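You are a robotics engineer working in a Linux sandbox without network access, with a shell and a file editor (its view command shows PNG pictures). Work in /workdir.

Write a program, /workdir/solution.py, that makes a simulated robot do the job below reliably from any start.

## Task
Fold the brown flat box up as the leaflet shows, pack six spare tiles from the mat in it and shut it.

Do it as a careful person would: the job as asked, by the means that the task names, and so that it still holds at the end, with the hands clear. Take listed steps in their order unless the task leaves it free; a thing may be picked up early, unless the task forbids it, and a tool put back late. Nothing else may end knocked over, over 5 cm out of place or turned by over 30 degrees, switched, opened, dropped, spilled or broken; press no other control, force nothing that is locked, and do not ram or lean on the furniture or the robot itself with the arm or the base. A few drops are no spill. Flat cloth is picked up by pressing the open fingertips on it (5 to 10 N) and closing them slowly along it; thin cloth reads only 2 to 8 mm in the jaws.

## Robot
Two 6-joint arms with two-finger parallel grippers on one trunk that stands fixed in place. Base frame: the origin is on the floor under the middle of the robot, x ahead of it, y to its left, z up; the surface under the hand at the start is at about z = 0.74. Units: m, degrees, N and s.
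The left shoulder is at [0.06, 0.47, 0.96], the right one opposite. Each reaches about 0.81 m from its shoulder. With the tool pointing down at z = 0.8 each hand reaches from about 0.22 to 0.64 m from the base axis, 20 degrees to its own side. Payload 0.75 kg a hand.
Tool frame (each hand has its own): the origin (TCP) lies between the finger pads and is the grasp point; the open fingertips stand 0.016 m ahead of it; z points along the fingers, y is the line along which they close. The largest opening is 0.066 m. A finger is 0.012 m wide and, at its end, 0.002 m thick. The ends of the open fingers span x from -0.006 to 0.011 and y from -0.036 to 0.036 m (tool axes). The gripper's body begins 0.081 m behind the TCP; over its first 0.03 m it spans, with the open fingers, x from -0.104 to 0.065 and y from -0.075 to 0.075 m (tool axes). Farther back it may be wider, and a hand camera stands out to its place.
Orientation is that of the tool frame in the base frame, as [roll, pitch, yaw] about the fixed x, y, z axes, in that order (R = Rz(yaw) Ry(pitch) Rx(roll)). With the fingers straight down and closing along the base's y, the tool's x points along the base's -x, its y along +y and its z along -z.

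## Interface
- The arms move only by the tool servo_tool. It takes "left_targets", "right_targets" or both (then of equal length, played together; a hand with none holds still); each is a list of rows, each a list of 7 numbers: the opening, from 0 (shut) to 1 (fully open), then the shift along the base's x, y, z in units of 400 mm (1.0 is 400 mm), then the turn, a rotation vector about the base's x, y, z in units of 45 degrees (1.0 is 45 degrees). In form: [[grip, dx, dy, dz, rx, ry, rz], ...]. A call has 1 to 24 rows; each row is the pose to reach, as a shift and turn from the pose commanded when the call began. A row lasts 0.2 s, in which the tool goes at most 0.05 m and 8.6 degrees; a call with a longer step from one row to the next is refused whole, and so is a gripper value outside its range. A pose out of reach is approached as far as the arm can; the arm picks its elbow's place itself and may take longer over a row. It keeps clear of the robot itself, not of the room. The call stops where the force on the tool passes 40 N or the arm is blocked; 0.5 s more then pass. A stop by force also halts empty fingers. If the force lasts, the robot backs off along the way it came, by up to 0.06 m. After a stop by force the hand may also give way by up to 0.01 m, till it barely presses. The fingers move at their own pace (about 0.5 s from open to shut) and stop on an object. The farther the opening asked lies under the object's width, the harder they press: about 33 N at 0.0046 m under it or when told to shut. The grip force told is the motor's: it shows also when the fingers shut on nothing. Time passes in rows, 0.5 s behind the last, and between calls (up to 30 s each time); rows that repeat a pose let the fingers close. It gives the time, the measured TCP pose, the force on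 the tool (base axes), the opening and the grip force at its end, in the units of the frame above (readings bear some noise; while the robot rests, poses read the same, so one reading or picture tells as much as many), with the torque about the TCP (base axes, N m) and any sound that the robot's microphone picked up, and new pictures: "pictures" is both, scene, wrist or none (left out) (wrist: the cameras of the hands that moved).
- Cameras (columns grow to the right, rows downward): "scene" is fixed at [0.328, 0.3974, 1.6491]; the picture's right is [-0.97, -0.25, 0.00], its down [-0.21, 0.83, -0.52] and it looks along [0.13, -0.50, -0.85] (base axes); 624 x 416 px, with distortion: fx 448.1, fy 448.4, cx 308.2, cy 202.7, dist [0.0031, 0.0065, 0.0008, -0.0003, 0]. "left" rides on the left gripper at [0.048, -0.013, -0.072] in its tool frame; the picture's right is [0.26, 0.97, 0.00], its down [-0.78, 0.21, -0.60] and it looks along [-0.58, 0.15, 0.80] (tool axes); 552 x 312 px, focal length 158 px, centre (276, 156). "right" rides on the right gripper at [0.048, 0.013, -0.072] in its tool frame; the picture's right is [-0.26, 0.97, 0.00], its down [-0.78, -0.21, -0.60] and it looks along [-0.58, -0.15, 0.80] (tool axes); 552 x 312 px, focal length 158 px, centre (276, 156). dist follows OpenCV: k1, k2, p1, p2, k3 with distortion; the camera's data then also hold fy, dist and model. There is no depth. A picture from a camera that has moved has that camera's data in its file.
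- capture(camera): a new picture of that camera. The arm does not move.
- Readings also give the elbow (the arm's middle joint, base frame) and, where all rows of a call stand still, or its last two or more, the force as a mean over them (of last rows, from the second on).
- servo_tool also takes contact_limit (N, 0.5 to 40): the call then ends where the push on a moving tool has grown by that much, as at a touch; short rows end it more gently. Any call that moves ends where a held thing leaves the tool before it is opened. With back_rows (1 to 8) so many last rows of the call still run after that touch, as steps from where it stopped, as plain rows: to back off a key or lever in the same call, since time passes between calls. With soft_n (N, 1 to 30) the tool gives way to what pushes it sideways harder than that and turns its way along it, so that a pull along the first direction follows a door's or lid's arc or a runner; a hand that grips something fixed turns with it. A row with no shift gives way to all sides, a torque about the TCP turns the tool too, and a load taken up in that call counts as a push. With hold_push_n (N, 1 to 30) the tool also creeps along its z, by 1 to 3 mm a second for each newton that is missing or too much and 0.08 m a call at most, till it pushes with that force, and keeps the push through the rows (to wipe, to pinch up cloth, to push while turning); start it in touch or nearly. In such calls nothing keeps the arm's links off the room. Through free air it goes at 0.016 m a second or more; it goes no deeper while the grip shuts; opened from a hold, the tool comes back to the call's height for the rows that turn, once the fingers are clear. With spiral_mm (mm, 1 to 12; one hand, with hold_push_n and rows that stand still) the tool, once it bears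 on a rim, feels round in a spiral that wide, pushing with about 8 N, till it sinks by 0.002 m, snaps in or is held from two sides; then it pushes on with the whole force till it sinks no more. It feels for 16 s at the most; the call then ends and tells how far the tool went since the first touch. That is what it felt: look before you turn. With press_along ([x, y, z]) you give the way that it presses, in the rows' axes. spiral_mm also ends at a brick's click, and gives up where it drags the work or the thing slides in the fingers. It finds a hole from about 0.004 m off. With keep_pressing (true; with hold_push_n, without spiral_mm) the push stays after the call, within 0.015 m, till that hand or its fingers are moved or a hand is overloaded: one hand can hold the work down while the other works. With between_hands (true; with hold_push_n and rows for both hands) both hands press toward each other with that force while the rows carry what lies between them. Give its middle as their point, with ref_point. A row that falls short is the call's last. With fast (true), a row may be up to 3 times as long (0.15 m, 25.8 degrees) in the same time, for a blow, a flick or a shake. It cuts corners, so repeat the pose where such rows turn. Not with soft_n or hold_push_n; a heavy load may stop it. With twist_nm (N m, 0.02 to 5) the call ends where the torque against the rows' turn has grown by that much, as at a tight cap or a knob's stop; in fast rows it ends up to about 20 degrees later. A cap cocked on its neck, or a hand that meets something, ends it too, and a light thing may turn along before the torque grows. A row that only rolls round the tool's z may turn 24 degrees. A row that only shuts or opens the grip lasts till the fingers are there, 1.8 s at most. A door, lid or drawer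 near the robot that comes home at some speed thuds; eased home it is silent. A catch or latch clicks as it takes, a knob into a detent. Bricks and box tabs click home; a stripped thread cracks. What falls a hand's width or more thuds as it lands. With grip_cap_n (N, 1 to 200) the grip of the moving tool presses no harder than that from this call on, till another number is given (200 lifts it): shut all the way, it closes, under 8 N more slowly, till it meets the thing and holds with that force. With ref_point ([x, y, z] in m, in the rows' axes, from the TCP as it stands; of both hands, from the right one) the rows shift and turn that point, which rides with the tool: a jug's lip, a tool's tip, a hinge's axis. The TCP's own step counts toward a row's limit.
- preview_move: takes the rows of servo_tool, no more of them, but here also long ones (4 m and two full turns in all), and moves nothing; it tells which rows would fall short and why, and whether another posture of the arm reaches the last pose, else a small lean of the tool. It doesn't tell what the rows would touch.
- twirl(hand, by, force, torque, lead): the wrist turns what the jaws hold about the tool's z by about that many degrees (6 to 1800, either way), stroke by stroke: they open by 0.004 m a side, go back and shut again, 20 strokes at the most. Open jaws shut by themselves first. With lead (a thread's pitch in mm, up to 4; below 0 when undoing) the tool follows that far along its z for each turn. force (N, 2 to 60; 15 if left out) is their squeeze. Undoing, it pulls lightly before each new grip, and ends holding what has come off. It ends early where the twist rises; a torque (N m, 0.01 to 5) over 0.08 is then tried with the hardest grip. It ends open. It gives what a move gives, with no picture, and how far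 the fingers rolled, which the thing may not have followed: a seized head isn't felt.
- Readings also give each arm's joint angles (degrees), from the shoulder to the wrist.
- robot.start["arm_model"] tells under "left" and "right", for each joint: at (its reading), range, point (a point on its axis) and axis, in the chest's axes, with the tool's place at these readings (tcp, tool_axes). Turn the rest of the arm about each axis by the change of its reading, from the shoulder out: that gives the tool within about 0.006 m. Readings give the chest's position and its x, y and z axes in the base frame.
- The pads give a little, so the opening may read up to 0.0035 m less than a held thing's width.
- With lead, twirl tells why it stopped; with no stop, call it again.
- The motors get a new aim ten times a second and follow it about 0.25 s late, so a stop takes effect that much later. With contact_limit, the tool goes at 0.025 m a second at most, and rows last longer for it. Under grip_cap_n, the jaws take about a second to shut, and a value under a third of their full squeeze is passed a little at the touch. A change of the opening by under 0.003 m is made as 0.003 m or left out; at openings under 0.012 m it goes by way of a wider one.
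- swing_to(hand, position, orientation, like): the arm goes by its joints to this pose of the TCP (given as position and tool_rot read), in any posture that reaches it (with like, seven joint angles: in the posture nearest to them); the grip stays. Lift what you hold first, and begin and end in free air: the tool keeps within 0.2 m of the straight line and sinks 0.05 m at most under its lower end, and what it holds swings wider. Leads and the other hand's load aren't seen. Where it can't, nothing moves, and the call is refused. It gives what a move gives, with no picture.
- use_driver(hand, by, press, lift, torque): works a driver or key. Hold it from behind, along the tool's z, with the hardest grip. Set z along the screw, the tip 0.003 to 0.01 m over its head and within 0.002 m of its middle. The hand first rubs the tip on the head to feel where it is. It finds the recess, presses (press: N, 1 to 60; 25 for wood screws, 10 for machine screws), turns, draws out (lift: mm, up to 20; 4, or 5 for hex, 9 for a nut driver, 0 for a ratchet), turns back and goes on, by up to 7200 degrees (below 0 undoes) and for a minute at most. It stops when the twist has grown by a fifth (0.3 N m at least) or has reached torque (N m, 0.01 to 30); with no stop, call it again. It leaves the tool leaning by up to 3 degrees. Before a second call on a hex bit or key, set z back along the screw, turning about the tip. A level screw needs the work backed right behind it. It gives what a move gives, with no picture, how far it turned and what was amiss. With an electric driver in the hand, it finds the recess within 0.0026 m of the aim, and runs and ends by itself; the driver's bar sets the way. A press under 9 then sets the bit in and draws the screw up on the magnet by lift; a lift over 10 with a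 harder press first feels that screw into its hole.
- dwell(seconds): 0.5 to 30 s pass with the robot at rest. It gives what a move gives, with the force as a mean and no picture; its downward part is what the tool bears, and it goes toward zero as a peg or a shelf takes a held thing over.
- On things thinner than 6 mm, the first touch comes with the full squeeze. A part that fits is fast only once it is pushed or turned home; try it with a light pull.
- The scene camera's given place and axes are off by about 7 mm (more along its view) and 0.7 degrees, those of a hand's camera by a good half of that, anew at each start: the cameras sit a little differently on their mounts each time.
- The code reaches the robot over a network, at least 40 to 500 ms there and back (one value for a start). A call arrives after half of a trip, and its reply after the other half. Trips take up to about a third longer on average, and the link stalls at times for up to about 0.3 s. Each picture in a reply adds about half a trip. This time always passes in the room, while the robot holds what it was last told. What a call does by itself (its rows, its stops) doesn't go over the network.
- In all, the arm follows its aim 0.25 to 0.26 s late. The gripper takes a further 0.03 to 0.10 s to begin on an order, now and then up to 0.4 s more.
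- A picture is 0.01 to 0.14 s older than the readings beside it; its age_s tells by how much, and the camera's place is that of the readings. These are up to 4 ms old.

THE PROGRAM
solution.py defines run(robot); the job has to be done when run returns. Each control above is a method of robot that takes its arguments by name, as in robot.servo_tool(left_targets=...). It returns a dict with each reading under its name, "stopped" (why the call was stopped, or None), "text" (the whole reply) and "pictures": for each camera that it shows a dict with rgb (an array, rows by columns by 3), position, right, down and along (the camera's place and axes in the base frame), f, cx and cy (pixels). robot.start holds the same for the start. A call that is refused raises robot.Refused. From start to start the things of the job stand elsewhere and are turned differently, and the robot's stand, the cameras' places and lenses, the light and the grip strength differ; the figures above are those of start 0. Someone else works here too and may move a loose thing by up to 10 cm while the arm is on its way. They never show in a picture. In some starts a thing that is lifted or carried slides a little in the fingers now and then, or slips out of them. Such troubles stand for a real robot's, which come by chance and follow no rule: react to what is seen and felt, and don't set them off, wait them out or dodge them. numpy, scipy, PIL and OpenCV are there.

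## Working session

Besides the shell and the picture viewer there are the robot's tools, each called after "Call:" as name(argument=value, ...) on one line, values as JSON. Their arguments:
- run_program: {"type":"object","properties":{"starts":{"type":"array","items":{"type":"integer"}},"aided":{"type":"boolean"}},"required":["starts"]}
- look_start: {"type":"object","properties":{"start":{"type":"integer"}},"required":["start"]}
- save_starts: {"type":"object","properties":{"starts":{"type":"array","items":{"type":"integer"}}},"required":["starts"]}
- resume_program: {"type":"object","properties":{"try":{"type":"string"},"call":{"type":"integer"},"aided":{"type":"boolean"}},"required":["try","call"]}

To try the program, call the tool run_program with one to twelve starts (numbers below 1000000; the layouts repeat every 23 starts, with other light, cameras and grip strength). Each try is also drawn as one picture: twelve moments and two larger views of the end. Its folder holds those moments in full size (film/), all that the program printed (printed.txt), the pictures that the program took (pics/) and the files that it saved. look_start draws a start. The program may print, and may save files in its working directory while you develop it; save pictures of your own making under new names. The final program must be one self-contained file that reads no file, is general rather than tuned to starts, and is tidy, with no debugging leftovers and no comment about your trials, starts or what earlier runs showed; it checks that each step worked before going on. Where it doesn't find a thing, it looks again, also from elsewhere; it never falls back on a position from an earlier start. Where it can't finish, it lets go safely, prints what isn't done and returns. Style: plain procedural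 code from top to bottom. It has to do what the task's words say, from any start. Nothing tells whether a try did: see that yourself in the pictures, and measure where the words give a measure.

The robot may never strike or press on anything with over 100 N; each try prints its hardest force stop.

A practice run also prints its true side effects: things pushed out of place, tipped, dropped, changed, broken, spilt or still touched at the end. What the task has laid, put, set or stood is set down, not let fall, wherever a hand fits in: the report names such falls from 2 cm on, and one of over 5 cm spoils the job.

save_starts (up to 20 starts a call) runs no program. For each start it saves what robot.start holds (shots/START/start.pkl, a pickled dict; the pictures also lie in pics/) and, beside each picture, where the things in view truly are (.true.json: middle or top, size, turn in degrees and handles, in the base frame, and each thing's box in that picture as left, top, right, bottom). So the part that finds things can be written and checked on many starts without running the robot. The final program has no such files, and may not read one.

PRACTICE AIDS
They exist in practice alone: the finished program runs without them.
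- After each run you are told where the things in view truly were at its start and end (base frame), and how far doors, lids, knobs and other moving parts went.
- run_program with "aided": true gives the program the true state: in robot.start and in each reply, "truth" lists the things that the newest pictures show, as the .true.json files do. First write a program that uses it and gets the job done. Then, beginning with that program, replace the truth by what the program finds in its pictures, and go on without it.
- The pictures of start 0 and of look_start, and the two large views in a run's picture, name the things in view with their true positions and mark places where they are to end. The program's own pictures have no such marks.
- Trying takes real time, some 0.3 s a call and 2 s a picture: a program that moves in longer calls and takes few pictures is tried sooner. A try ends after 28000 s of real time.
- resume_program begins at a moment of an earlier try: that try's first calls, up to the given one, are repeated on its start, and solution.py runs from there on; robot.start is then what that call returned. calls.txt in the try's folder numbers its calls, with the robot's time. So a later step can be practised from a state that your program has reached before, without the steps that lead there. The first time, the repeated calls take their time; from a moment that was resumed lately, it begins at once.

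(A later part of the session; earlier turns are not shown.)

```bash
cd /workdir; cat src/b_rig.py
```

```text
# ---------------------------------------------------------------- arms
import re
from types import SimpleNamespace

HANDS = ('left', 'right')
JOINTS = [0, 1, 3, 4, 5, 6]
FULL_GAP = 66.0
TABLE = 740.0
TIP = np.array([2.8, 0, 16.0])
DOWN = np.diag([-1.0, 1, -1])
# How far the tool trails its command: per joint by friction, by the hand's weight and by chance, then a fixed offset.
TRAIL = {'left': [0.18, 1.35, 0.55, 0.17, 0.22, 0.17, 0, -0.2, -0.1, -0.7, 0, 0] + [0] * 6 + [0, 0, -5, -0.4, 0.9, 0],
         'right': [0.2, 1.05, 0.5, 0.2, 0.25, 0.3, 0, -0.3, -0.1, -0.65, 0, 0] + [0] * 6 + [0, 0, -11, 1.3, 0.9, 0]}
TRAIL_SPREAD = np.array([0.04, 0.15, 0.08, 0.05, 0.05, 0.06, 0, 0.2, 0.2, 0.2, 0.4, 0] + [0.08, 0.2, 0.25, 0.2, 0.2, 0.2] + [1.5, 1.5, 4, 0.3, 0.3, 0.3])
CHANCE = np.arange(12, 18)
PLATFORM = (180.0, 840.0)
HULL = np.array([(x * w, y * h, z) for x in (-1, 1) for y in (-1, 1) for w, h, z in ((5, 36, 16), (22, 56, -25), (22, 62, -70), (35, 75, -100), (40, 40, -190))]
                + [(-104, y, z) for y in (-25, 25) for z in (-85, -125)])
STIFFNESS = np.array([200, 220, 250, 40, 80, 12.0])


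class Unfinished(Exception):
    pass


def rotvec(R):
    return np.degrees(Rotation.from_matrix(R).as_rotvec())


def unit(v):
    v = np.asarray(v, float)
    return v / np.linalg.norm(v)


def difference(A, B):
    """Shift and turn that take pose B to pose A."""
    return np.r_[A[:3, 3] - B[:3, 3], rotvec(A[:3, :3] @ B[:3, :3].T)]


def moved(T, step):
    step = np.r_[step, 0, 0, 0]
    return frame(T[:3, 3] + step[:3], turn(step[3:6]) @ T[:3, :3])


def forward(arm, q):
    """The tool's pose, the Jacobian (per radian) and the joints' places."""
    R, t, points, axes = np.eye(3), np.zeros(3), [], []
    for point, axis, spin in zip(arm.points, arm.axes, turn(arm.axes * (q - arm.at)[:, None])):
        points.append(R @ point + t)
        axes.append(R @ axis)
        t, R = t + R @ (point - spin @ point), R @ spin
    T = frame(t, R) @ arm.tool
    points, axes = np.array(points), np.array(axes)
    return T, np.vstack([np.cross(axes, T[:3, 3] - points).T, axes.T]), points


def inverse(arm, T, q, rounds=25):
    """Joint angles near q for this pose, and by how many mm they miss it."""
    weight = np.array([1, 1, 1, 200, 200, 200.0])
    for _ in range(rounds):
        now, J, _ = forward(arm, q)
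        miss = difference(T, now) * [1, 1, 1, *np.radians(weight[3:])]
        if np.abs(miss).max() < 0.01:
            break
        J = J * weight[:, None]
        step = np.linalg.solve(J.T @ J + 10 * np.eye(6), J.T @ miss)
        q = np.clip(q + np.degrees(step * min(1, 0.5 / np.abs(step).max())), *arm.limits.T)
    return q, np.linalg.norm(miss)


def posture(arm, T):
    """Elbow-up joint angles for this pose, and by how many mm they miss it."""
    reach = T[:3, 3] - 190 * T[:3, 2] - arm.points[1]
    swing = np.degrees(np.arctan2(-np.sign(arm.points[1][1]) * reach[1], reach[0]))
    best = None
    for roll in (0, 120, -120):
        q, miss = inverse(arm, T, np.array([swing, 35, 90, 0, 55, roll]), 40)
        miss += max(0, abs(q[3]) - 120)
        if best is None or miss < best[1]:
            best = q, miss
        if miss < 0.1:
            break
    return best


def read_pose(reply, hand):
    return frame(np.array(reply[hand + '_position']) / MM, Rotation.from_euler('xyz', reply[hand + '_tool_rot'], degrees=True).as_matrix())


def take_reply(rig, reply):
    rig.reply = reply
    rig.clicks += str(reply.get('heard')).count('click')
    for hand, arm in rig.arms.items():
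        arm.read = read_pose(reply, hand)
        q = inverse(arm, arm.read, np.array(reply[hand + '_joint angles'])[JOINTS], 3)[0]
        change = q - getattr(arm, 'q', q)
        arm.q, arm.change, arm.gap = q, change, reply[hand + '_finger_gap'] / MM
        arm.force = np.array(reply[hand + '_force'])
        kept = np.exp(-np.linalg.norm(change * [1, 1, 1, 1, 1, 0.5]) / 25)
        drift(rig.state, rig.cov, SLOT[hand, 'play'], kept, PLAY)
        drift(arm.trail, arm.trail_cov, CHANCE, kept, TRAIL_SPREAD[CHANCE])


def true_joints(rig, hand, state=None):
    state = rig.state if state is None else state
    return rig.arms[hand].q + state[SLOT[hand, 'joints']] + state[SLOT[hand, 'play']]


def true_pose(rig, hand, state=None):
    return forward(rig.arms[hand], true_joints(rig, hand, state))[0]


# ---------------------------------------------------------------- what is known about the box and the robot's errors
FOLDS = NAMES[1:]
PLAY = np.array([0.12, 0.15, 0.15, 0.3, 0.35, 0.3])
SLOT = {'box': np.arange(6), 'folds': 6 + np.arange(len(FOLDS))}
for _key in [(_h, _k) for _h in HANDS for _k in ('joints', 'play', 'mount')] + [('scene', 'mount')]:
    SLOT[_key] = max(_v.max() for _v in SLOT.values()) + 1 + np.arange(6)
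SLOT.update({_n: 6 + _i for _i, _n in enumerate(FOLDS)})


def drift(state, cov, slot, kept, spread):
    state[slot] *= kept
    cov[slot] *= kept
    cov[:, slot] *= kept
    cov[slot, slot] += (1 - kept ** 2) * np.square(spread)


def believe(rig, name, value, spread):
    drift(rig.state, rig.cov, SLOT[name], 0.0, spread)
    rig.state[SLOT[name]] = value


def doubt(rig, name, spread):
    rig.cov[SLOT[name], SLOT[name]] += np.square(spread)


def box_pose(rig, state=None):
    b = (rig.state if state is None else state)[SLOT['box']]
    return frame(b[:3], turn([b[3], b[4], 0]) @ turn([0, 0, b[5]]))


def fold_angles(rig):
    return dict(zip(FOLDS, rig.state[SLOT['folds']]))


def set_up(robot):
    start = robot.start
    size = SLOT['scene', 'mount'][-1] + 1
    rig = SimpleNamespace(robot=robot, arms={}, state=np.zeros(size), cov=np.zeros((size, size)), mounts={}, carrying=False, clicks=0)
    chest = frame(np.array(start['chest position']) / MM, Rotation.from_matrix(np.array(start['chest axes']).T).as_matrix())
    for hand in HANDS:
        model = start['arm_model'][hand]
        axes = np.array(model['axis'])[JOINTS] @ chest[:3, :3].T
        rig.arms[hand] = SimpleNamespace(
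            at=np.array(model['at'])[JOINTS], limits=np.array(model['range'])[JOINTS],
            points=apply(chest, np.array(model['point'])[JOINTS] / MM), axes=axes / np.linalg.norm(axes, axis=1)[:, None],
            tool=chest @ frame(np.array(model['tcp']) / MM, Rotation.from_matrix(np.array(model['tool_axes']).T).as_matrix()),
            command=read_pose(start, hand), grip=min(FULL_GAP, start[hand + '_finger_gap'] / MM), lag=np.zeros(6),
            trail=np.array(TRAIL[hand], float), trail_cov=np.diag(TRAIL_SPREAD ** 2))
        believe(rig, (hand, 'joints'), 0, [0.6, 0.6, 0.6, 2, 2, 2.5])
        believe(rig, (hand, 'play'), 0, PLAY)
        believe(rig, (hand, 'mount'), 0, [3.5, 3.5, 3.5, 0.3, 0.3, 0.3])
        rig.mounts[hand] = np.linalg.inv(read_pose(start, hand)) @ camera_frame(start['pictures'][hand])
    rig.mounts['scene'] = camera_frame(start['pictures']['scene'])
    believe(rig, ('scene', 'mount'), 0, [7, 7, 12, 0.6, 0.6, 0.6])
    believe(rig, 'folds', 0, 0.01)
    take_reply(rig, start)
    for arm in rig.arms.values():
        arm.aim = arm.q
    return rig


def camera_pose(rig, camera, state=None):
    state = rig.state if state is None else state
    mount = moved(rig.mounts[camera], state[SLOT[camera, 'mount']])
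    return mount if camera == 'scene' else true_pose(rig, camera, state) @ mount


def update(rig, H, x, spread):
    """Take in that H @ state has turned out to be off by x, with this remaining covariance."""
    before = H @ rig.cov @ H.T + 1e-9 * np.eye(len(H))
    gain = np.linalg.solve(before, H @ rig.cov).T
    rig.state += gain @ x
    rig.cov -= gain @ (before - spread) @ gain.T
    rig.cov = (rig.cov + rig.cov.T) / 2


def finger_outline(gap):
    """Points on the outline of the fingers' ends as a hand camera sees them, and the outline's way there."""
    back = np.linspace(2, 26, 9)[:, None]
    edges = [([7.54, gap / 2 + 2.66, 16.2] + back * [0.21, 0.4, -1], [0.21, 0.4, -1]),
             ([-1.91, gap / 2, 16.2] + back * [-0.35, 0.09, -1], [0.35, -0.09, 1]),
             (np.linspace([0, gap / 2, 16.2], [5.5, gap / 2, 16.2], 4), [1, 0, 0])]
    points = np.vstack([p for p, _ in edges])
    ways = np.vstack([np.tile(w, (len(p), 1)) for p, w in edges])
    return np.vstack([points, points * [1, -1, 1]]), np.vstack([ways, ways * [-1, 1, -1]])


def sample(image, pixels):
    grid = pixels.astype(np.float32).reshape(len(pixels), -1, 2)
    return cv2.remap(image, grid, None, cv2.INTER_LINEAR).reshape(pixels.shape[:-1] + image.shape[2:])


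def see_fingers(rig, hand, picture):
    """Finds how the hand camera sits, from the outline of the open fingers."""
    slot = SLOT[hand, 'mount']
    points, ways = finger_outline(rig.arms[hand].gap)
    pixels = lambda x, p=points: project(picture, apply(np.linalg.inv(moved(rig.mounts[hand], rig.state[slot] + x)), p))
    along = pixels(0, points + ways) - pixels(0)
    inward = along[:, ::-1] * [-1, 1] / np.linalg.norm(along, axis=1)[:, None]
    grey = cv2.GaussianBlur(picture['rgb'].astype(np.float32).mean(2), (0, 0), 0.7)
    soft = cv2.GaussianBlur(np.log(grey + 10), (0, 0), 1.3)
    shifts = np.stack(np.meshgrid(np.arange(-25, 26), np.arange(-25, 26)), -1).reshape(-1, 1, 2)
    guesses = [pixels(np.r_[rig.mounts[hand][:3, 2] * d, 0, 0, 0]) + shifts for d in range(-12, 13, 3)]
    values = [np.minimum(sample(soft, g - 2 * inward) - sample(soft, g + 2 * inward), 0.7).mean(1) for g in guesses]
    level, shift = np.unravel_index(np.argmax(values), np.shape(values))
    if values[level][shift] < 0.3:
        return False
    guess, x = guesses[level][shift], np.zeros(6)
    prior = np.linalg.inv(rig.cov[np.ix_(slot, slot)])
    offsets = np.arange(-5, 5.1, 0.25)
    for first in (True, False, False):
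        slope = -np.gradient(sample(grey, guess[:, None] + inward[:, None] * offsets[:, None]), axis=1)
        peak = np.maximum(slope - 0.5 * slope.max(1, keepdims=True), 0)
        edge = guess + inward * ((peak * offsets).sum(1) / (peak.sum(1) + 1e-9))[:, None]
        clear = slope.max(1) > 3
        for k in range(6):
            miss = ((edge - pixels(x)) * inward).sum(1)
            J = np.array([((pixels(x + 0.01 * e) - pixels(x)) * inward).sum(1) / 0.01 for e in np.eye(6)]).T
            weight = clear / 0.4 ** 2 / (1 if first and k == 0 else 1 + (miss / 0.5) ** 2)
            spread = np.linalg.inv(prior + (J.T * weight) @ J)
            x = x + spread @ ((J.T * weight) @ miss - prior @ x)
        guess = pixels(x)
    if (clear & (np.abs(miss) < 0.6)).mean() < 0.7:
        return False
    update(rig, np.eye(len(rig.state))[slot], x, spread)
    return True


def see_box(rig, camera, picture, least=0.35):
    """Fits the box's pose and fold angles to a picture. Returns the fit, or None if the picture does not suit."""
    seen_from = lambda state: np.linalg.inv(box_pose(rig, state)) @ camera_pose(rig, camera, state)
    eye = seen_from(rig.state)
    loose = [name for name in FOLDS if rig.cov[SLOT[name], SLOT[name]] > 0.05]
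    H = np.zeros((6 + len(loose), len(rig.state)))
    own = [SLOT[camera, part] for part in (('mount',) if camera == 'scene' else ('joints', 'play', 'mount'))]
    for k in np.concatenate([SLOT['box']] + own):
        H[:6, k] = difference(seen_from(rig.state + 0.01 * np.eye(len(rig.state))[k]), eye) / 0.01
    for row, name in enumerate(loose):
        H[6 + row, SLOT[name]] = 1
    angles = fold_angles(rig)

    def model(x):
        return np.linalg.inv(moved(eye, x[:6])), {**angles, **{name: angles[name] + d for name, d in zip(loose, x[6:])}}

    fit = fit_lines(picture, prepare(picture), model, H @ rig.cov @ H.T + 1e-6 * np.eye(len(H)))
    if fit is None or fit['used'] < 12 or fit['quality'] < least:
        return None
    update(rig, H, fit['x'], fit['spread'])
    return fit


def look(rig, camera):
    reply = rig.robot.capture(camera=camera)
    return reply['pictures'][camera]


# ---------------------------------------------------------------- motion
def send(rig, rows, **options):
    """Plays rows of (commanded pose, opening in mm) for one or both hands. False if the call was cut short."""
    count, first = len(next(iter(rows.values()))), 0
    while first < count:
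        targets = {}
        for hand, steps in rows.items():
            arm, part = rig.arms[hand], steps[first:first + 22]
            targets[hand + '_targets'] = [[float(np.clip(gap / FULL_GAP, 0, 1)), *(difference(T, arm.command) / [400, 400, 400, 45, 45, 45]).tolist()]
                                          for T, gap in part]
            arm.command, arm.grip = part[-1]
        reply = rig.robot.servo_tool(**targets, **options)
        take_reply(rig, reply)
        if reply['stopped'] and 'left the tool' in reply['stopped'] and not rig.carrying:
            rows = {hand: rows.get(hand, [(arm.command, arm.grip)] * count) for hand, arm in rig.arms.items()}
            first += max(1, int(re.search(r'row (\d+)', reply['stopped']).group(1)) - 1) if first < count - 1 else 0
            for arm in rig.arms.values():
                arm.command = arm.read
        elif reply['stopped'] or 'out of reach' in reply['text']:
            for hand, arm in rig.arms.items():
                if hand in rows or reply['stopped']:
                    arm.command, arm.aim = arm.read, arm.q
                    drift(arm.trail, arm.trail_cov, np.arange(18, 24), 0.0, [8, 8, 8, 1.5, 1.5, 1.5])
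            return False
        else:
            first += 22
    return True


def trail_terms(arm, q):
    T, J, points = forward(arm, q)
    weight = (np.cross(apply(T, (0, 0, -110)) - points, (0, 0, -0.01)) * J[3:].T).sum(1)
    J[:3] = np.radians(J[:3])
    offset = np.eye(6)
    offset[3:, 3:] = T[:3, :3]
    return T, np.hstack([J * arm.lag, J * weight, J, offset])


def bent(T, J, force, at):
    """How far the command has to lie beyond the tool for it to push with this force at this point of it."""
    torque = np.degrees(J[:3]).T @ force + J[3:].T @ np.cross(T[:3, :3] @ at, force)
    return J @ np.degrees(torque * MM / STIFFNESS)


def learn_trail(arm):
    """After a move through free air: learns from how far the tool came to rest off its command."""
    T, H = trail_terms(arm, arm.q)
    J = H[:, CHANCE]
    noise = 0.05 + np.where(arm.change * arm.lag > 0.1, 0, 0.25 * arm.trail[:6])
    gain = np.linalg.solve(H @ arm.trail_cov @ H.T + (J * noise ** 2) @ J.T + 0.01 * np.eye(6), H @ arm.trail_cov).T
    arm.trail = arm.trail + gain @ (difference(arm.command, T) - H @ arm.trail)
    arm.trail_cov = arm.trail_cov - gain @ H @ arm.trail_cov + np.diag(np.isin(np.arange(24), CHANCE) * 0.04 ** 2)
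    arm.aim = arm.q


def play(rig, paths, rest=0, push={}, **options):
    """Plays rows of (motor angles to reach, opening), commanding ahead by each joint's friction and sag."""
    rows = {}
    for hand, path in paths.items():
        arm = rig.arms[hand]
        rows[hand] = []
        for q, gap in path:
            arm.lag = np.clip(arm.lag + (q - arm.aim) / 0.08, -1, 1)
            arm.aim = q
            T, H = trail_terms(arm, q)
            ahead = H @ arm.trail
            if hand in push:
                force, at = push[hand]
                give = bent(T, H[:, CHANCE], unit(force), at)
                parts = unit(force) @ H[:3, CHANCE] * arm.trail[:6]
                ahead += give * (np.linalg.norm(force) + (np.abs(parts).sum() - parts @ arm.lag) / (give[:3] @ unit(force)))
            rows[hand].append((moved(T, ahead), gap))
    count = len(rows[hand])
    fine = {hand: [] for hand in rows}
    for k in range(count):
        last = {hand: fine[hand][-1] if k else (rig.arms[hand].command, rig.arms[hand].grip) for hand in rows}
        steps = {hand: difference(rows[hand][k][0], last[hand][0]) for hand in rows}
        parts = int(max(np.ceil(max(np.linalg.norm(d[:3]) / (7 if push else 45), np.linalg.norm(d[3:]) / 8, 1)) for d in steps.values()))
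        for hand in rows:
            fine[hand] += [(moved(last[hand][0], steps[hand] * (j + 1) / parts), rows[hand][k][1]) for j in range(parts)]
    return send(rig, {hand: steps + steps[-1:] * rest for hand, steps in fine.items()}, **options)


def joint_error(rig, hand):
    return true_joints(rig, hand) - rig.arms[hand].q


def aimed_pose(rig, hand):
    return forward(rig.arms[hand], rig.arms[hand].aim + joint_error(rig, hand))[0]


def glide(rig, keys, pace=(15, 5), **options):
    """Moves the hands on straight lines through keys: for each hand a list of (true pose, opening or None)."""
    now = {hand: (aimed_pose(rig, hand), rig.arms[hand].grip, rig.arms[hand].aim + joint_error(rig, hand)) for hand in keys}
    paths = {hand: [] for hand in keys}
    for k in range(len(next(iter(keys.values())))):
        steps = {hand: difference(keys[hand][k][0], now[hand][0]) for hand in keys}
        count = int(max(np.ceil(max(np.linalg.norm(d[:3]) / pace[0], np.linalg.norm(d[3:]) / pace[1], 1)) for d in steps.values()))
        for hand in keys:
            (T, gap, q), (goal, new_gap) = now[hand], keys[hand][k]
            new_gap = gap if new_gap is None else new_gap
            for j in range(1, count + 1):
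                q, miss = inverse(rig.arms[hand], moved(T, steps[hand] * j / count), q)
                if miss > 8:
                    raise Unfinished('the %s hand cannot reach the work' % hand)
                paths[hand].append((q - joint_error(rig, hand), gap + (new_gap - gap) * j / count))
            now[hand] = goal, new_gap, q
    return play(rig, paths, **options)


def go(rig, hand, T, gap=None, **options):
    return glide(rig, {hand: [(T, gap)]}, **options)


def settle(rig, hand, T, within=1.2, rounds=3):
    """In free air: corrects the command till the tool is truly at this pose."""
    arm = rig.arms[hand]
    for _ in range(rounds):
        learn_trail(arm)
        miss = difference(T, true_pose(rig, hand))
        if np.linalg.norm(miss[:3]) < within and np.linalg.norm(miss[3:]) < 0.6 * within:
            break
        if not go(rig, hand, T):
            return False
    return True


def strain(arm, poses, q=None):
    """How ill a path suits the arm: 0 is easy, 1 is barely possible."""
    q, miss = posture(arm, poses[0]) if q is None else inverse(arm, poses[0], q)
    worst = miss
    for A, B in zip(poses[:1] + poses, poses):
        step = difference(B, A)
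        count = int(max(np.linalg.norm(step[:3]) / 40, np.linalg.norm(step[3:]) / 10)) + 1
        for k in range(1, count + 1):
            if worst > 3:
                return worst
            T = moved(A, step * k / count)
            new, miss = inverse(arm, T, q)
            hull = apply(T, HULL)
            miss = max(miss, 1 + np.minimum(PLATFORM[0] - hull[:, 0], PLATFORM[1] - hull[:, 2]).max() / 15)
            room = np.minimum(new - arm.limits[:, 0], arm.limits[:, 1] - new)
            whirl = np.abs(new - q)[3:].max() / max(np.linalg.norm(step[3:]) / count, np.linalg.norm(step[:3]) / count / 4, 1)
            worst, q = max(worst, miss, (6 / (room + 0.1)).max(), whirl / 5), new
    return worst


# ---------------------------------------------------------------- ways through free air
FINGER = np.array([2, 12, 24, 38, 54, 72.0])
BODY = np.array([(0, y, -100, 28) for y in (-52, -25, 0, 25, 52)] + [(-45, 0, -105, 28), (-78, 0, -105, 28), (48, 0, -85, 22), (0, 0, -145, 42), (0, 0, -190, 42)])
DETOURS = ((0, 0), (0, 45), (45, 0), (45, 55), (0, 110), (80, 120), (40, 190))
LEAFLET_X = 640.0
ROOM = 22.0


def arm_balls(arm, q, gap):
    """Balls that cover the hand and the forearm: rows of x, y, z and radius."""
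    T, _, points = forward(arm, q)
    fingers = [np.c_[2.8 - 0.07 * FINGER, side * (gap / 2 + 0.5 + 0.23 * np.minimum(FINGER, 45)), 16 - FINGER, 4.5 + 0.28 * FINGER] for side in (-1, 1)]
    hand = np.vstack(fingers + [BODY])
    forearm = np.linspace(apply(T, [0, 0, -190]), points[2], 5)[1:]
    return np.vstack([np.c_[apply(T, hand[:, :3]), hand[:, 3]], np.c_[forearm, [45] * 4]])


def crowding(rig, hand, path, gap):
    """How much a path of joint angles comes too near the box, the table and what stands on it, the platform or the other arm."""
    if not len(path):
        return 0.0
    balls = np.array([arm_balls(rig.arms[hand], q, gap) for q in path])
    p, other = balls[..., :3], HANDS[hand == 'left']
    apart = [p[..., 2] - TABLE - 22, np.maximum(p[..., 0] - PLATFORM[0] + 20, p[..., 2] - PLATFORM[1] + 10), np.maximum(LEAFLET_X + ROOM - p[..., 0], p[..., 2] - 1100)]
    for ball in arm_balls(rig.arms[other], true_joints(rig, other), rig.arms[other].gap):
        apart.append(np.linalg.norm(p - ball[:3], axis=-1) - ball[3])
    for name, T in panel_frames(fold_angles(rig)).items():
        local, corners = apply(np.linalg.inv(box_pose(rig) @ T), p), np.array(PANELS[name][3], float)
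        ways = np.roll(corners, -1, 0) - corners
        outward = ways[:, ::-1] * (1, -1) / np.linalg.norm(ways, axis=1)[:, None]
        beside = (local[..., :2] @ outward.T - (corners * outward).sum(1)).max(-1)
        apart.append(np.hypot(np.maximum(beside, 0), local[..., 2]))
    return float((np.maximum(0, ROOM - (np.min(apart, 0) - balls[..., 3]).min(1)) ** 2).sum())


def by_joints(a, b):
    return np.linspace(a, b, int(np.ceil(np.abs((b - a) / [4, 4, 4, 6, 6, 7]).max())) + 1)[1:]


def detours(rig, hand, q, gap):
    """Straight ways out from a posture, back along the tool and up: each as (cost, joint angles on the way)."""
    arm = rig.arms[hand]
    T, ways = forward(arm, q)[0], []
    for back, rise in DETOURS:
        path, miss, corners = [q], 0, np.cumsum([[0, 0, 0], -back * T[:3, 2], [0, 0, rise]], 0)
        for a, b in zip(corners, corners[1:]):
            for shift in np.linspace(a, b, int(np.ceil(np.linalg.norm(b - a) / 18)) + 1)[1:]:
                new, off = inverse(arm, moved(T, shift), path[-1])
                miss = max(miss, off, np.abs(new - path[-1]).max() / 5)
                path.append(new)
        if miss < 4:
            ways.append((len(path) + 0.2 * crowding(rig, hand, path[1:], gap), path))
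    return ways


def travel(rig, hand, T, gap=None):
    """Goes to a pose by the shortest way that keeps clear of things."""
    arm, error = rig.arms[hand], joint_error(rig, hand)
    gap = arm.grip if gap is None else gap
    if np.abs(difference(T, aimed_pose(rig, hand))).max() < 6:
        return go(rig, hand, T, gap) if gap != arm.grip else True
    goal, miss = posture(arm, T)
    if miss > 8:
        raise Unfinished('the %s hand cannot reach the work' % hand)
    ins = detours(rig, hand, goal, gap)
    plans = [(a + b + len(by_joints(out[-1], into[-1])), out, into) for a, out in detours(rig, hand, arm.aim + error, arm.gap) for b, into in ins]
    best = (np.inf,)
    for cost, out, into in sorted(plans, key=lambda plan: plan[0]):
        if cost < best[0]:
            middle = by_joints(out[-1], into[-1])
            cost += 0.2 * crowding(rig, hand, middle[:-1], gap)
            best = min(best, (cost, [(q, arm.grip) for q in out[1:]] + [(q, gap) for q in (*middle, *into[-2::-1], goal)]), key=lambda plan: plan[0])
    return play(rig, {hand: [(q - error, opening) for q, opening in best[1]]}) and settle(rig, hand, T, rounds=2)
```

```bash
cd /workdir; cat src/c_job.py
```

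```text
# ---------------------------------------------------------------- poses and looks
CAMERA_SIDE = (1, -1)


def tool_pose(point, z, y, at=TIP):
    z = unit(z)
    y = unit(np.asarray(y, float) - z * (z @ y))
    R = np.c_[np.cross(y, z), y, z]
    return frame(np.asarray(point, float) - R @ at, R)


def hinge_frame(rig, name):
    """Origin on the middle of the hinge, x along the flap as it lies flat, z up from the panel that carries it."""
    parent, at, axis, _ = PANELS[name]
    out = np.array([-axis[1], axis[0], 0.0])
    return box_pose(rig) @ panel_frames(fold_angles(rig))[parent] @ frame([*at, 0], np.c_[out, np.cross([0, 0, 1], out), [0, 0, 1]])


def across(x, z, axis, flip, gap=0, y=0, skew=0):
    """A hand that closes across a hinge, in the hinge's frame: inner fingertip at x, y, z; at axis 90 upright, over 90 leaning inward."""
    a = np.radians(axis)
    closing = flip * np.array([-np.sin(a), 0, np.cos(a)])
    return tool_pose([x, y, z], turn(closing * flip * skew) @ [-np.cos(a), 0, -np.sin(a)], closing, TIP + [0, flip * gap / 2, 0])


def fingertip(rig, hand, side=0):
    return apply(true_pose(rig, hand), TIP + [0, side * rig.arms[hand].gap / 2, 0])


def angle_of(rig, name):
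    return rig.state[SLOT[name]]


def set_after(angle):
    """Where a crease comes to rest after it has been bent this far."""
    return 0.585 * max(0, angle - 11.6)


def inspect(rig, hand, shift=3, twist=1.5, **folds):
    """Looks at the box, which may have moved by about this much, with the hand's camera; failing that, with the others too."""
    doubt(rig, 'box', [shift, shift, 0, 0, 0, twist])
    for name, spread in folds.items():
        doubt(rig, name, spread)
    for camera in (hand, 'scene', hand):
        if observe(rig, camera) and camera == hand:
            return
        doubt(rig, 'box', [2 * shift, 2 * shift, 0, 0, 0, 2 * twist])
    raise Unfinished('the box was lost from sight')


def place(rig, hand, T, gap=None):
    return go(rig, hand, T, gap) and settle(rig, hand, T, rounds=2)


def easiest(rig, hand, options, path):
    return min(options, key=lambda option: strain(rig.arms[hand], path(option)))


# ---------------------------------------------------------------- sliding the box
def carry_along(rig, before, after):
    """The box has gone along with a hand."""
    B = after @ np.linalg.inv(before) @ box_pose(rig)
    slot = SLOT['box']
    rig.state[slot[:2]] = B[:2, 3]
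    rig.state[slot[5]] += rotvec(after[:3, :3] @ before[:3, :3].T)[2]


def flat_pose(spot):
    return frame([spot[0], spot[1], TABLE], turn([0, 0, spot[2]]))


def way_to(rig, goal):
    now = rig.state[SLOT['box']][[0, 1, 5]]
    way = np.array(goal, float) - now
    way[2] = (way[2] + 180) % 360 - 180
    return now, way


def drag_box(rig, goal):
    """Presses two fingertips on the base and drags the blank, unturned, till its middle is at goal."""
    for _ in range(4):
        now, way = way_to(rig, [*goal, 0])
        if np.linalg.norm(way[:2]) < 10:
            return
        grip = easiest(rig, 'right', [tool_pose([0, 0, THICK], [0, 0, -1], turn([0, 0, a]) @ [1, 0, 0]) for a in range(0, 360, 90)],
                       lambda G: [box_pose(rig) @ G, moved(box_pose(rig) @ G, [*way[:2], 0])])
        travel(rig, 'right', moved(box_pose(rig) @ grip, [0, 0, 70]), 66)
        inspect(rig, 'right')
        start, push = box_pose(rig) @ grip, {'right': ([0, 0, -10], TIP)}
        place(rig, 'right', moved(start, [0, 0, 6]))
        go(rig, 'right', start, push=push, rest=1)
        before, end = true_pose(rig, 'right'), moved(start, [*way_to(rig, [*goal, 0])[1][:2], 0])
        go(rig, 'right', end, pace=(10, 4), push=push)
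        carry_along(rig, before, true_pose(rig, 'right'))
        go(rig, 'right', moved(end, [0, 0, 70]))
        inspect(rig, 'right', 3 + 0.05 * np.linalg.norm(way[:2]), 3)
        note(rig, 'right', 'dragged')
    raise Unfinished('the blank would not slide to its place')


def move_box(rig, goal, side='sideR', via=()):
    """Pinches a raised side and slides the box to goal: x, y and yaw."""
    for _ in range(3):
        now, way = way_to(rig, goal)
        if np.linalg.norm(way[:2]) < 10 and abs(way[2]) < 4:
            return
        spots = [now + way_to(rig, spot)[1] for spot in (*via, goal)]
        grip = easiest(rig, 'right', [tool_pose([*PANELS[side][1], 15], [0, 0, -1], [flip, 0, 0]) for flip in CAMERA_SIDE],
                       lambda G: [flat_pose(spot) @ G for spot in (now, *spots)])
        travel(rig, 'right', moved(box_pose(rig) @ grip, [0, 0, 55]), 62)
        inspect(rig, 'right')
        place(rig, 'right', box_pose(rig) @ grip)
        glide(rig, {'right': [(box_pose(rig) @ grip, gap) for gap in (45, 30, 15, 0)]}, rest=2, grip_cap_n=20)
        before, spots = true_pose(rig, 'right'), [way_to(rig, goal)[0]] + spots
        path = [a + (b - a) * part for a, b in zip(spots, spots[1:]) for part in np.linspace(0, 1, 2 + int(abs(b[2] - a[2]) / 15))[1:]]
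        glide(rig, {'right': [(flat_pose(spot) @ grip, 0) for spot in path]}, pace=(10, 4))
        carry_along(rig, before, true_pose(rig, 'right'))
        end = flat_pose(path[-1]) @ grip
        glide(rig, {'right': [(end, 20), (end, 40), (end, 62), (end, 62), (moved(end, [0, 0, 55]), 62)]})
        inspect(rig, 'right', 5, 4, **{side: 3})
        note(rig, 'right', 'moved')
        via = ()
    raise Unfinished('the box would not slide to its place')


# ---------------------------------------------------------------- holding the box
def hold_down(rig, hand, spot, lean):
    """Presses the shut fingertips on the flat card at spot, the hand leaning toward the lid by so many degrees."""
    along = turn([-lean, 0, 0]) @ [0, 0, -1]
    grip = easiest(rig, hand, [tool_pose([*spot, THICK], along, closing) for closing in ([1, 0, 0], [-1, 0, 0], [0, 1, 0], [0, -1, 0])],
                   lambda G: [box_pose(rig) @ G])
    travel(rig, hand, moved(box_pose(rig) @ grip, [0, 0, 65]), 0)
    place(rig, hand, moved(box_pose(rig) @ grip, [0, 0, 6]))
    go(rig, hand, box_pose(rig) @ grip, push={hand: ([0, 0, -10], TIP)}, rest=1)


def let_go(rig, hand, gap=None, rise=70):
    if gap is not None:
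        go(rig, hand, aimed_pose(rig, hand), gap, rest=3)
    go(rig, hand, moved(aimed_pose(rig, hand), [0, 0, rise]))


# ---------------------------------------------------------------- creases
STEEP = 134


def lever(rig, tool, keys, pace=(5, 3), **options):
    """With the right hand's inner fingertip pressing inside the hinge, goes through keys of (axis, expected gap, opening asked)."""
    arm, (flip, skew) = rig.arms['right'], tool.stance
    poses = [(tool.hinge @ across(-tool.inset, 1.5, axis, flip, gap, skew=skew * max(0, axis - 95) / 37), asked) for axis, gap, asked in keys]
    glide(rig, {'right': poses}, pace=pace, rest=1, push={'right': (tool.hinge[:3, :3] @ tool.push, TIP + [0, flip * arm.gap / 2, 0])}, **options)
    felt = arm.force @ tool.hinge[:3, :3]
    tool.push = tool.push + 0.6 * (felt - np.clip(felt, [-8, -8, tool.press - 3], [13, 8, tool.press + 3]))


def jaw_gap(inset, length, axis, angle):
    """The opening at which the jaws hold a flap at this angle."""
    a, b = np.radians(axis), np.radians(angle)
    return np.where(b < a, inset * np.sin(a) + length * np.sin(np.minimum(a - b, np.pi / 2)) + 2, inset * np.sin(b) / np.cos(b - a))


def take_edge(rig, tool, axis, span):
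    tool.push, tool.press, wide = np.array([0, 0, -10.0]), 20, min(FULL_GAP, span + 12)
    lever(rig, tool, [(axis, wide, wide)], grip_cap_n=8)
    lever(rig, tool, [(axis, span, span - 4), (axis, span, span - 10)])
    note(rig, 'right', 'shut')


def leave_edge(rig, tool, axis):
    tool.push = np.array([0, 0, -1.0])
    lever(rig, tool, [(axis, rig.arms['right'].gap, rig.arms['right'].gap), (axis - 4, FULL_GAP, FULL_GAP)], (6, 4))
    go(rig, 'right', tool.hinge @ across(-tool.inset, 7, 92, tool.stance[0], FULL_GAP))


def level_axis(span):
    """The lean at which one fingertip is on the card and the other just above the table."""
    return 90.4 - np.degrees(THICK / span)


def break_crease(rig, tool, length, axes):
    """Clamps a flat flap by its edge and tips it up past the point where its crease gives."""
    arm, level = rig.arms['right'], level_axis(tool.inset + length)
    take_edge(rig, tool, level, tool.inset + length)
    gap, tool.press = arm.gap, 27
    tool.push += [0, 0, -6]
    lever(rig, tool, [(level, gap, gap - 4)])
    tool.push += [-6, 0, 0]
    lever(rig, tool, [(level, gap - 1, gap - 10)] * 2, grip_cap_n=17)
    note(rig, 'right', 'clamped')
    for step, axis in enumerate(axes):
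        asked = gap - 11 - 2 * step
        lever(rig, tool, [(axis, arm.gap - 1.5, asked)])
        note(rig, 'right', 'tipped')
    held = arm.gap > asked + 0.7
    leave_edge(rig, tool, axis)
    return held


def fold_over(rig, tool, length, angle, reach):
    """Leans the hand and shuts the jaws step by step on a flap's edge. Returns how far the flap went."""
    arm, axis = rig.arms['right'], 90
    least = float(jaw_gap(tool.inset, length, STEEP, reach)) - 1 if reach < STEEP else 0
    take_edge(rig, tool, axis, tool.inset + length * np.cos(np.radians(angle)))
    if angle < 20:
        tool.push += [-3, 0, 0]
    for _ in range(12):
        axis, gap = min(STEEP, axis + 11), arm.gap
        lever(rig, tool, [(axis, max(0, gap - 4), min(gap - 3, max(least, gap - 11)) if axis < STEEP else max(least, gap - 11))])
        note(rig, 'right', 'lean')
        if arm.gap < 2 or (axis == STEEP and gap - arm.gap < 2):
            break
    reached = 0 if arm.gap < 2 else np.argmin(np.abs(jaw_gap(tool.inset, length, axis, np.arange(170)) - arm.gap))
    leave_edge(rig, tool, axis)
    return reached


def lever_path(hinge, stance):
    return [hinge @ across(-20, 0, axis, stance[0], 40, skew=stance[1] * (axis - 95) / 37) for axis in (90, STEEP)]


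def crease_flap(rig, name, length, wanted, slack=4):
    """With one fingertip inside a hinge and the other at the flap's edge, levers the flap up, stroke by stroke,
    till the jaws can shut on it and fold it so far over that it comes to rest at the wanted angle."""
    stance = easiest(rig, 'right', [(flip, skew) for skew in (0, 20, -20) for flip in CAMERA_SIDE], lambda s: lever_path(hinge_frame(rig, name), s))
    reach = wanted / 0.585 + 11.6
    last_inset = max(20, (length * np.sin(np.radians(reach - STEEP)) + 3) / np.sin(np.radians(STEEP)))
    pose = lambda inset, z, axis=90: hinge_frame(rig, name) @ across(-inset, z, axis, stance[0], FULL_GAP)
    travel(rig, 'right', pose(12, 70), FULL_GAP)
    inspect(rig, 'right')
    for _ in range(7):
        angle = angle_of(rig, name)
        if angle > wanted - slack:
            return
        inset = min(last_inset, FULL_GAP - 8 - length * np.cos(np.radians(angle)))
        axis = level_axis(inset + length) if angle < 6 else 90
        place(rig, 'right', pose(inset, 20, axis), FULL_GAP)
        inspect(rig, 'right', 1, 0.5)
        place(rig, 'right', pose(inset, 7, axis))
        tool = SimpleNamespace(hinge=hinge_frame(rig, name), stance=stance, inset=inset)
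        if angle < 6 and break_crease(rig, tool, length, (108, 123) if name == 'rim' else (108,)):
            angle = 9
        if angle >= 6:
            angle = max(angle, set_after(fold_over(rig, tool, length, angle, reach)))
        go(rig, 'right', pose(inset, 55))
        believe(rig, name, angle, 7)
        inspect(rig, 'right', 4, 3, **({'inner': 3} if name == 'rim' else {}))
        note(rig, 'right', 'rest')
        if inset == last_inset and angle_of(rig, name) > 60:
            last_inset += 0.9 * (wanted - angle_of(rig, name))
    raise Unfinished('the %s would not take a crease' % name)


def at_ear(name, roll, z, flip):
    sx, sy = (1 if name[-1] == 'R' else -1), (1 if name[0] == 'b' else -1)
    return frame([sx * 101.5, sy * 70.7, z], turn([0, 0, sx * sy * roll])) @ tool_pose([0, sy * 39, 0], [0, 0, -1], [flip, 0, 0])


def crease_ear(rig, name):
    """Pinches an ear from above near its end and rolls it in so far that it comes to rest square to its side."""
    pose, top = lambda roll, z, flip: box_pose(rig) @ at_ear(name, roll, z, flip), 163
    for _ in range(3):
        start = max(0, angle_of(rig, name))
        flip = easiest(rig, 'right', CAMERA_SIDE, lambda f: [pose(roll, 25, f) for roll in np.linspace(start, top, 5)])
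        travel(rig, 'right', pose(start, 70, flip), 50)
        inspect(rig, 'right')
        place(rig, 'right', pose(start, 25, flip))
        glide(rig, {'right': [(pose(start, 25, flip), gap) for gap in (30, 15, 0)]}, rest=2, grip_cap_n=25)
        note(rig, 'right', 'pinched')
        glide(rig, {'right': [(pose(roll, 25, flip), 0) for roll in np.linspace(start, top, 12)[1:]]}, pace=(10, 7), rest=1)
        note(rig, 'right', 'rolled')
        glide(rig, {'right': [(pose(roll, 25, flip), gap) for roll, gap in ((145, 0), (125, 0), (105, 0), (88, 0), (88, 25), (88, 50))]}, pace=(10, 7), rest=1)
        go(rig, 'right', pose(88, 75, flip))
        believe(rig, name, 84, 7)
        inspect(rig, 'right', 2, 1, **{PANELS[name][0]: 2})
        note(rig, 'right', 'rest')
        if angle_of(rig, name) > 80:
            return
    raise Unfinished('an ear would not take a crease')


def crease_ears(rig):
    for side, x in (('R', -75), ('L', 45)):
        park(rig, 'right')
        hold_down(rig, 'left', (x, -148), -38)
        for ear in ('bear', 'fear'):
            crease_ear(rig, ear + side)
        let_go(rig, 'left')
        park(rig, 'left')


# ---------------------------------------------------------------- the front wall
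# Strokes of the left hand: keys of (x, z, axis, opening) for the lower fingertip in the hinge's frame, and the force that they take.
LIFT = [(43.2 * np.cos(_a) + 22 * np.cos(_b), 43.2 * np.sin(_a) + 22 * np.sin(_b), np.degrees(_b), 0)
        for _a, _b in np.radians([(0, 54), (20, 57), (40, 60), (58, 62)])]
SCOOP = [([(84, 9, 56, 66), (62, 10, 55, 66), (58, 16, 54, 60), (57, 17, 54, 25), LIFT[0], LIFT[0]], None),
         (LIFT[1:], (-3, 0, 3)),
         ([(*LIFT[-1][:3], 30), (*LIFT[-1][:3], 66), (62, 30, 56, 66), (58, 7, 54, 66), (34, 7, 53, 66)], None),
         ([(17, 24, 53, 66), (7, 33, 53, 66)], (-3, 0, 0)),
         ([(30, 24, 54, 66), (66, 28, 56, 66)], None)]
ROLL = [([(96, 30, 57, 35), (80, 30, 56, 35)], None),
        ([(51, 37, 55, 35), (26, 40, 54, 35)], (-3, 0, -1)),
        ([(4, 36, 54, 35)], (-3, 0, -1)),
        ([(3, 22, 54, 42)], (-1, 0, -4)),
        ([(3, 10, 54, 44)], (-1, 0, -4)),
        ([(3, 9, 54, 30), (3, 9, 54, 20)], (0, 0, -1))]


def at_front(hinge, key, stance, y):
    return hinge @ across(*key[:3], stance[0], -key[3], y=y, skew=stance[1])


def front_stance(rig):
    return easiest(rig, 'left', [(flip, skew) for skew in (0, 12, -12) for flip in (-1,)],
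                   lambda stance: [at_front(hinge_frame(rig, 'front'), key, stance, y) for strokes, y in ((SCOOP, 0), (ROLL, -50)) for keys, _ in strokes for key in keys])


def play_front(rig, strokes, stance, y, squeeze):
    hinge = hinge_frame(rig, 'front')
    place(rig, 'left', at_front(hinge, strokes[0][0][0], stance, y), strokes[0][0][0][3])
    for keys, force in strokes:
        push = {'left': (hinge[:3, :3] @ force, TIP)} if force else {}
        glide(rig, {'left': [(at_front(hinge, key, stance, y), key[3]) for key in keys]}, pace=(6, 4), push=push, grip_cap_n=squeeze, rest=2)
        look2(rig, ['left', 'right']); note(rig, 'left', 'front'); print('     lower tip', apply(np.linalg.inv(hinge), fingertip(rig, 'left', -stance[0])), keys[-1])


def crease_front(rig):
    """While the right hand holds the base, the left pinches the raised inner wall and lifts the front wall by it,
    then gets a finger under the front wall and pushes it upright."""
    stance = front_stance(rig)
    for _ in range(4):
        travel(rig, 'left', at_front(hinge_frame(rig, 'front'), (85, 55, 58, 66), stance, 0), FULL_GAP)
        inspect(rig, 'left')
        note(rig, 'left', 'seen')
        if angle_of(rig, 'front') > 35:
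            return
        play_front(rig, SCOOP, stance, 0, 15)
        believe(rig, 'front', 45, 8)
        for name, spread in dict(inner=3, rim=10).items():
            doubt(rig, name, spread)
    raise Unfinished('the front wall would not rise')


def at_wall(x, y, z, flip, gap=0):
    """The upright right hand across the front wall, in the box's frame; the outer fingertip is at x, y, z."""
    return tool_pose([x, y, z], turn([0, 8, 0]) @ [0, 0, -1], [0, flip, 0], TIP - [0, flip * gap / 2, 0])


def roll_front(rig):
    """The left hand rolls the inner wall over the ears and holds it; the right presses it down and squeezes it to the front wall."""
    play_front(rig, ROLL, front_stance(rig), -50, 10)
    for name, (angle, spread) in dict(front=(83, 3), rim=(88, 5), inner=(24, 8), fearL=(89, 1), fearR=(89, 1), sideL=(90, 1), sideR=(90, 1)).items():
        believe(rig, name, angle, spread)
    let_go(rig, 'right')
    pose = lambda y, z, gap: (box_pose(rig) @ at_wall(55, y, z, 1, gap), gap)
    travel(rig, 'right', *pose(-92, 75, 66))
    inspect(rig, 'right', 4, 2)
    place(rig, 'right', *pose(-88, 55, 38))
    go(rig, 'right', *pose(-87, 8, 38), pace=(6, 4), push={'right': ([0, 0, -4], TIP)}, rest=1, grip_cap_n=200)
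    glide(rig, {'right': [pose(-78, 7, gap) for gap in (33, 28, 23, 18, 12, 6, 0)]}, rest=3)
    return finish_roll(rig)


def finish_roll(rig):
    rolled = rig.arms['right'].gap < 14
    go(rig, 'left', aimed_pose(rig, 'left'), 50, rest=2)
    go(rig, 'left', aimed_pose(rig, 'left') @ frame([0, 0, -70]))
    park(rig, 'left')
    let_go(rig, 'right', 36)
    return rolled


def seat_tabs(rig):
    """Presses on the rim till the inner wall's tabs click into their slots."""
    for name, angle in dict(front=90, rim=78, inner=102, fearL=90, fearR=90, sideL=90, sideR=90).items():
        believe(rig, name, angle, 5 if name in ('rim', 'inner') else 0.01)
    pose = lambda z, flip: box_pose(rig) @ tool_pose([0, -69.5, z], [0, 0, -1], [flip, 0, 0])
    flip = easiest(rig, 'right', CAMERA_SIDE, lambda f: [pose(50, f)])
    for force in (10, 16, 22):
        travel(rig, 'right', pose(85, flip), FULL_GAP)
        inspect(rig, 'right', 4, 2)
        note(rig, 'right', 'above rim')
        place(rig, 'right', pose(54, flip))
        go(rig, 'right', pose(46, flip), push={'right': ([0, 0, -force], TIP)}, rest=3)
        note(rig, 'right', 'pressed')
        go(rig, 'right', pose(85, flip))
        if rig.clicks >= 2:
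            for name in ('front', 'rim', 'inner'):
                believe(rig, name, 90, 0.01)
            return True
    return False
```

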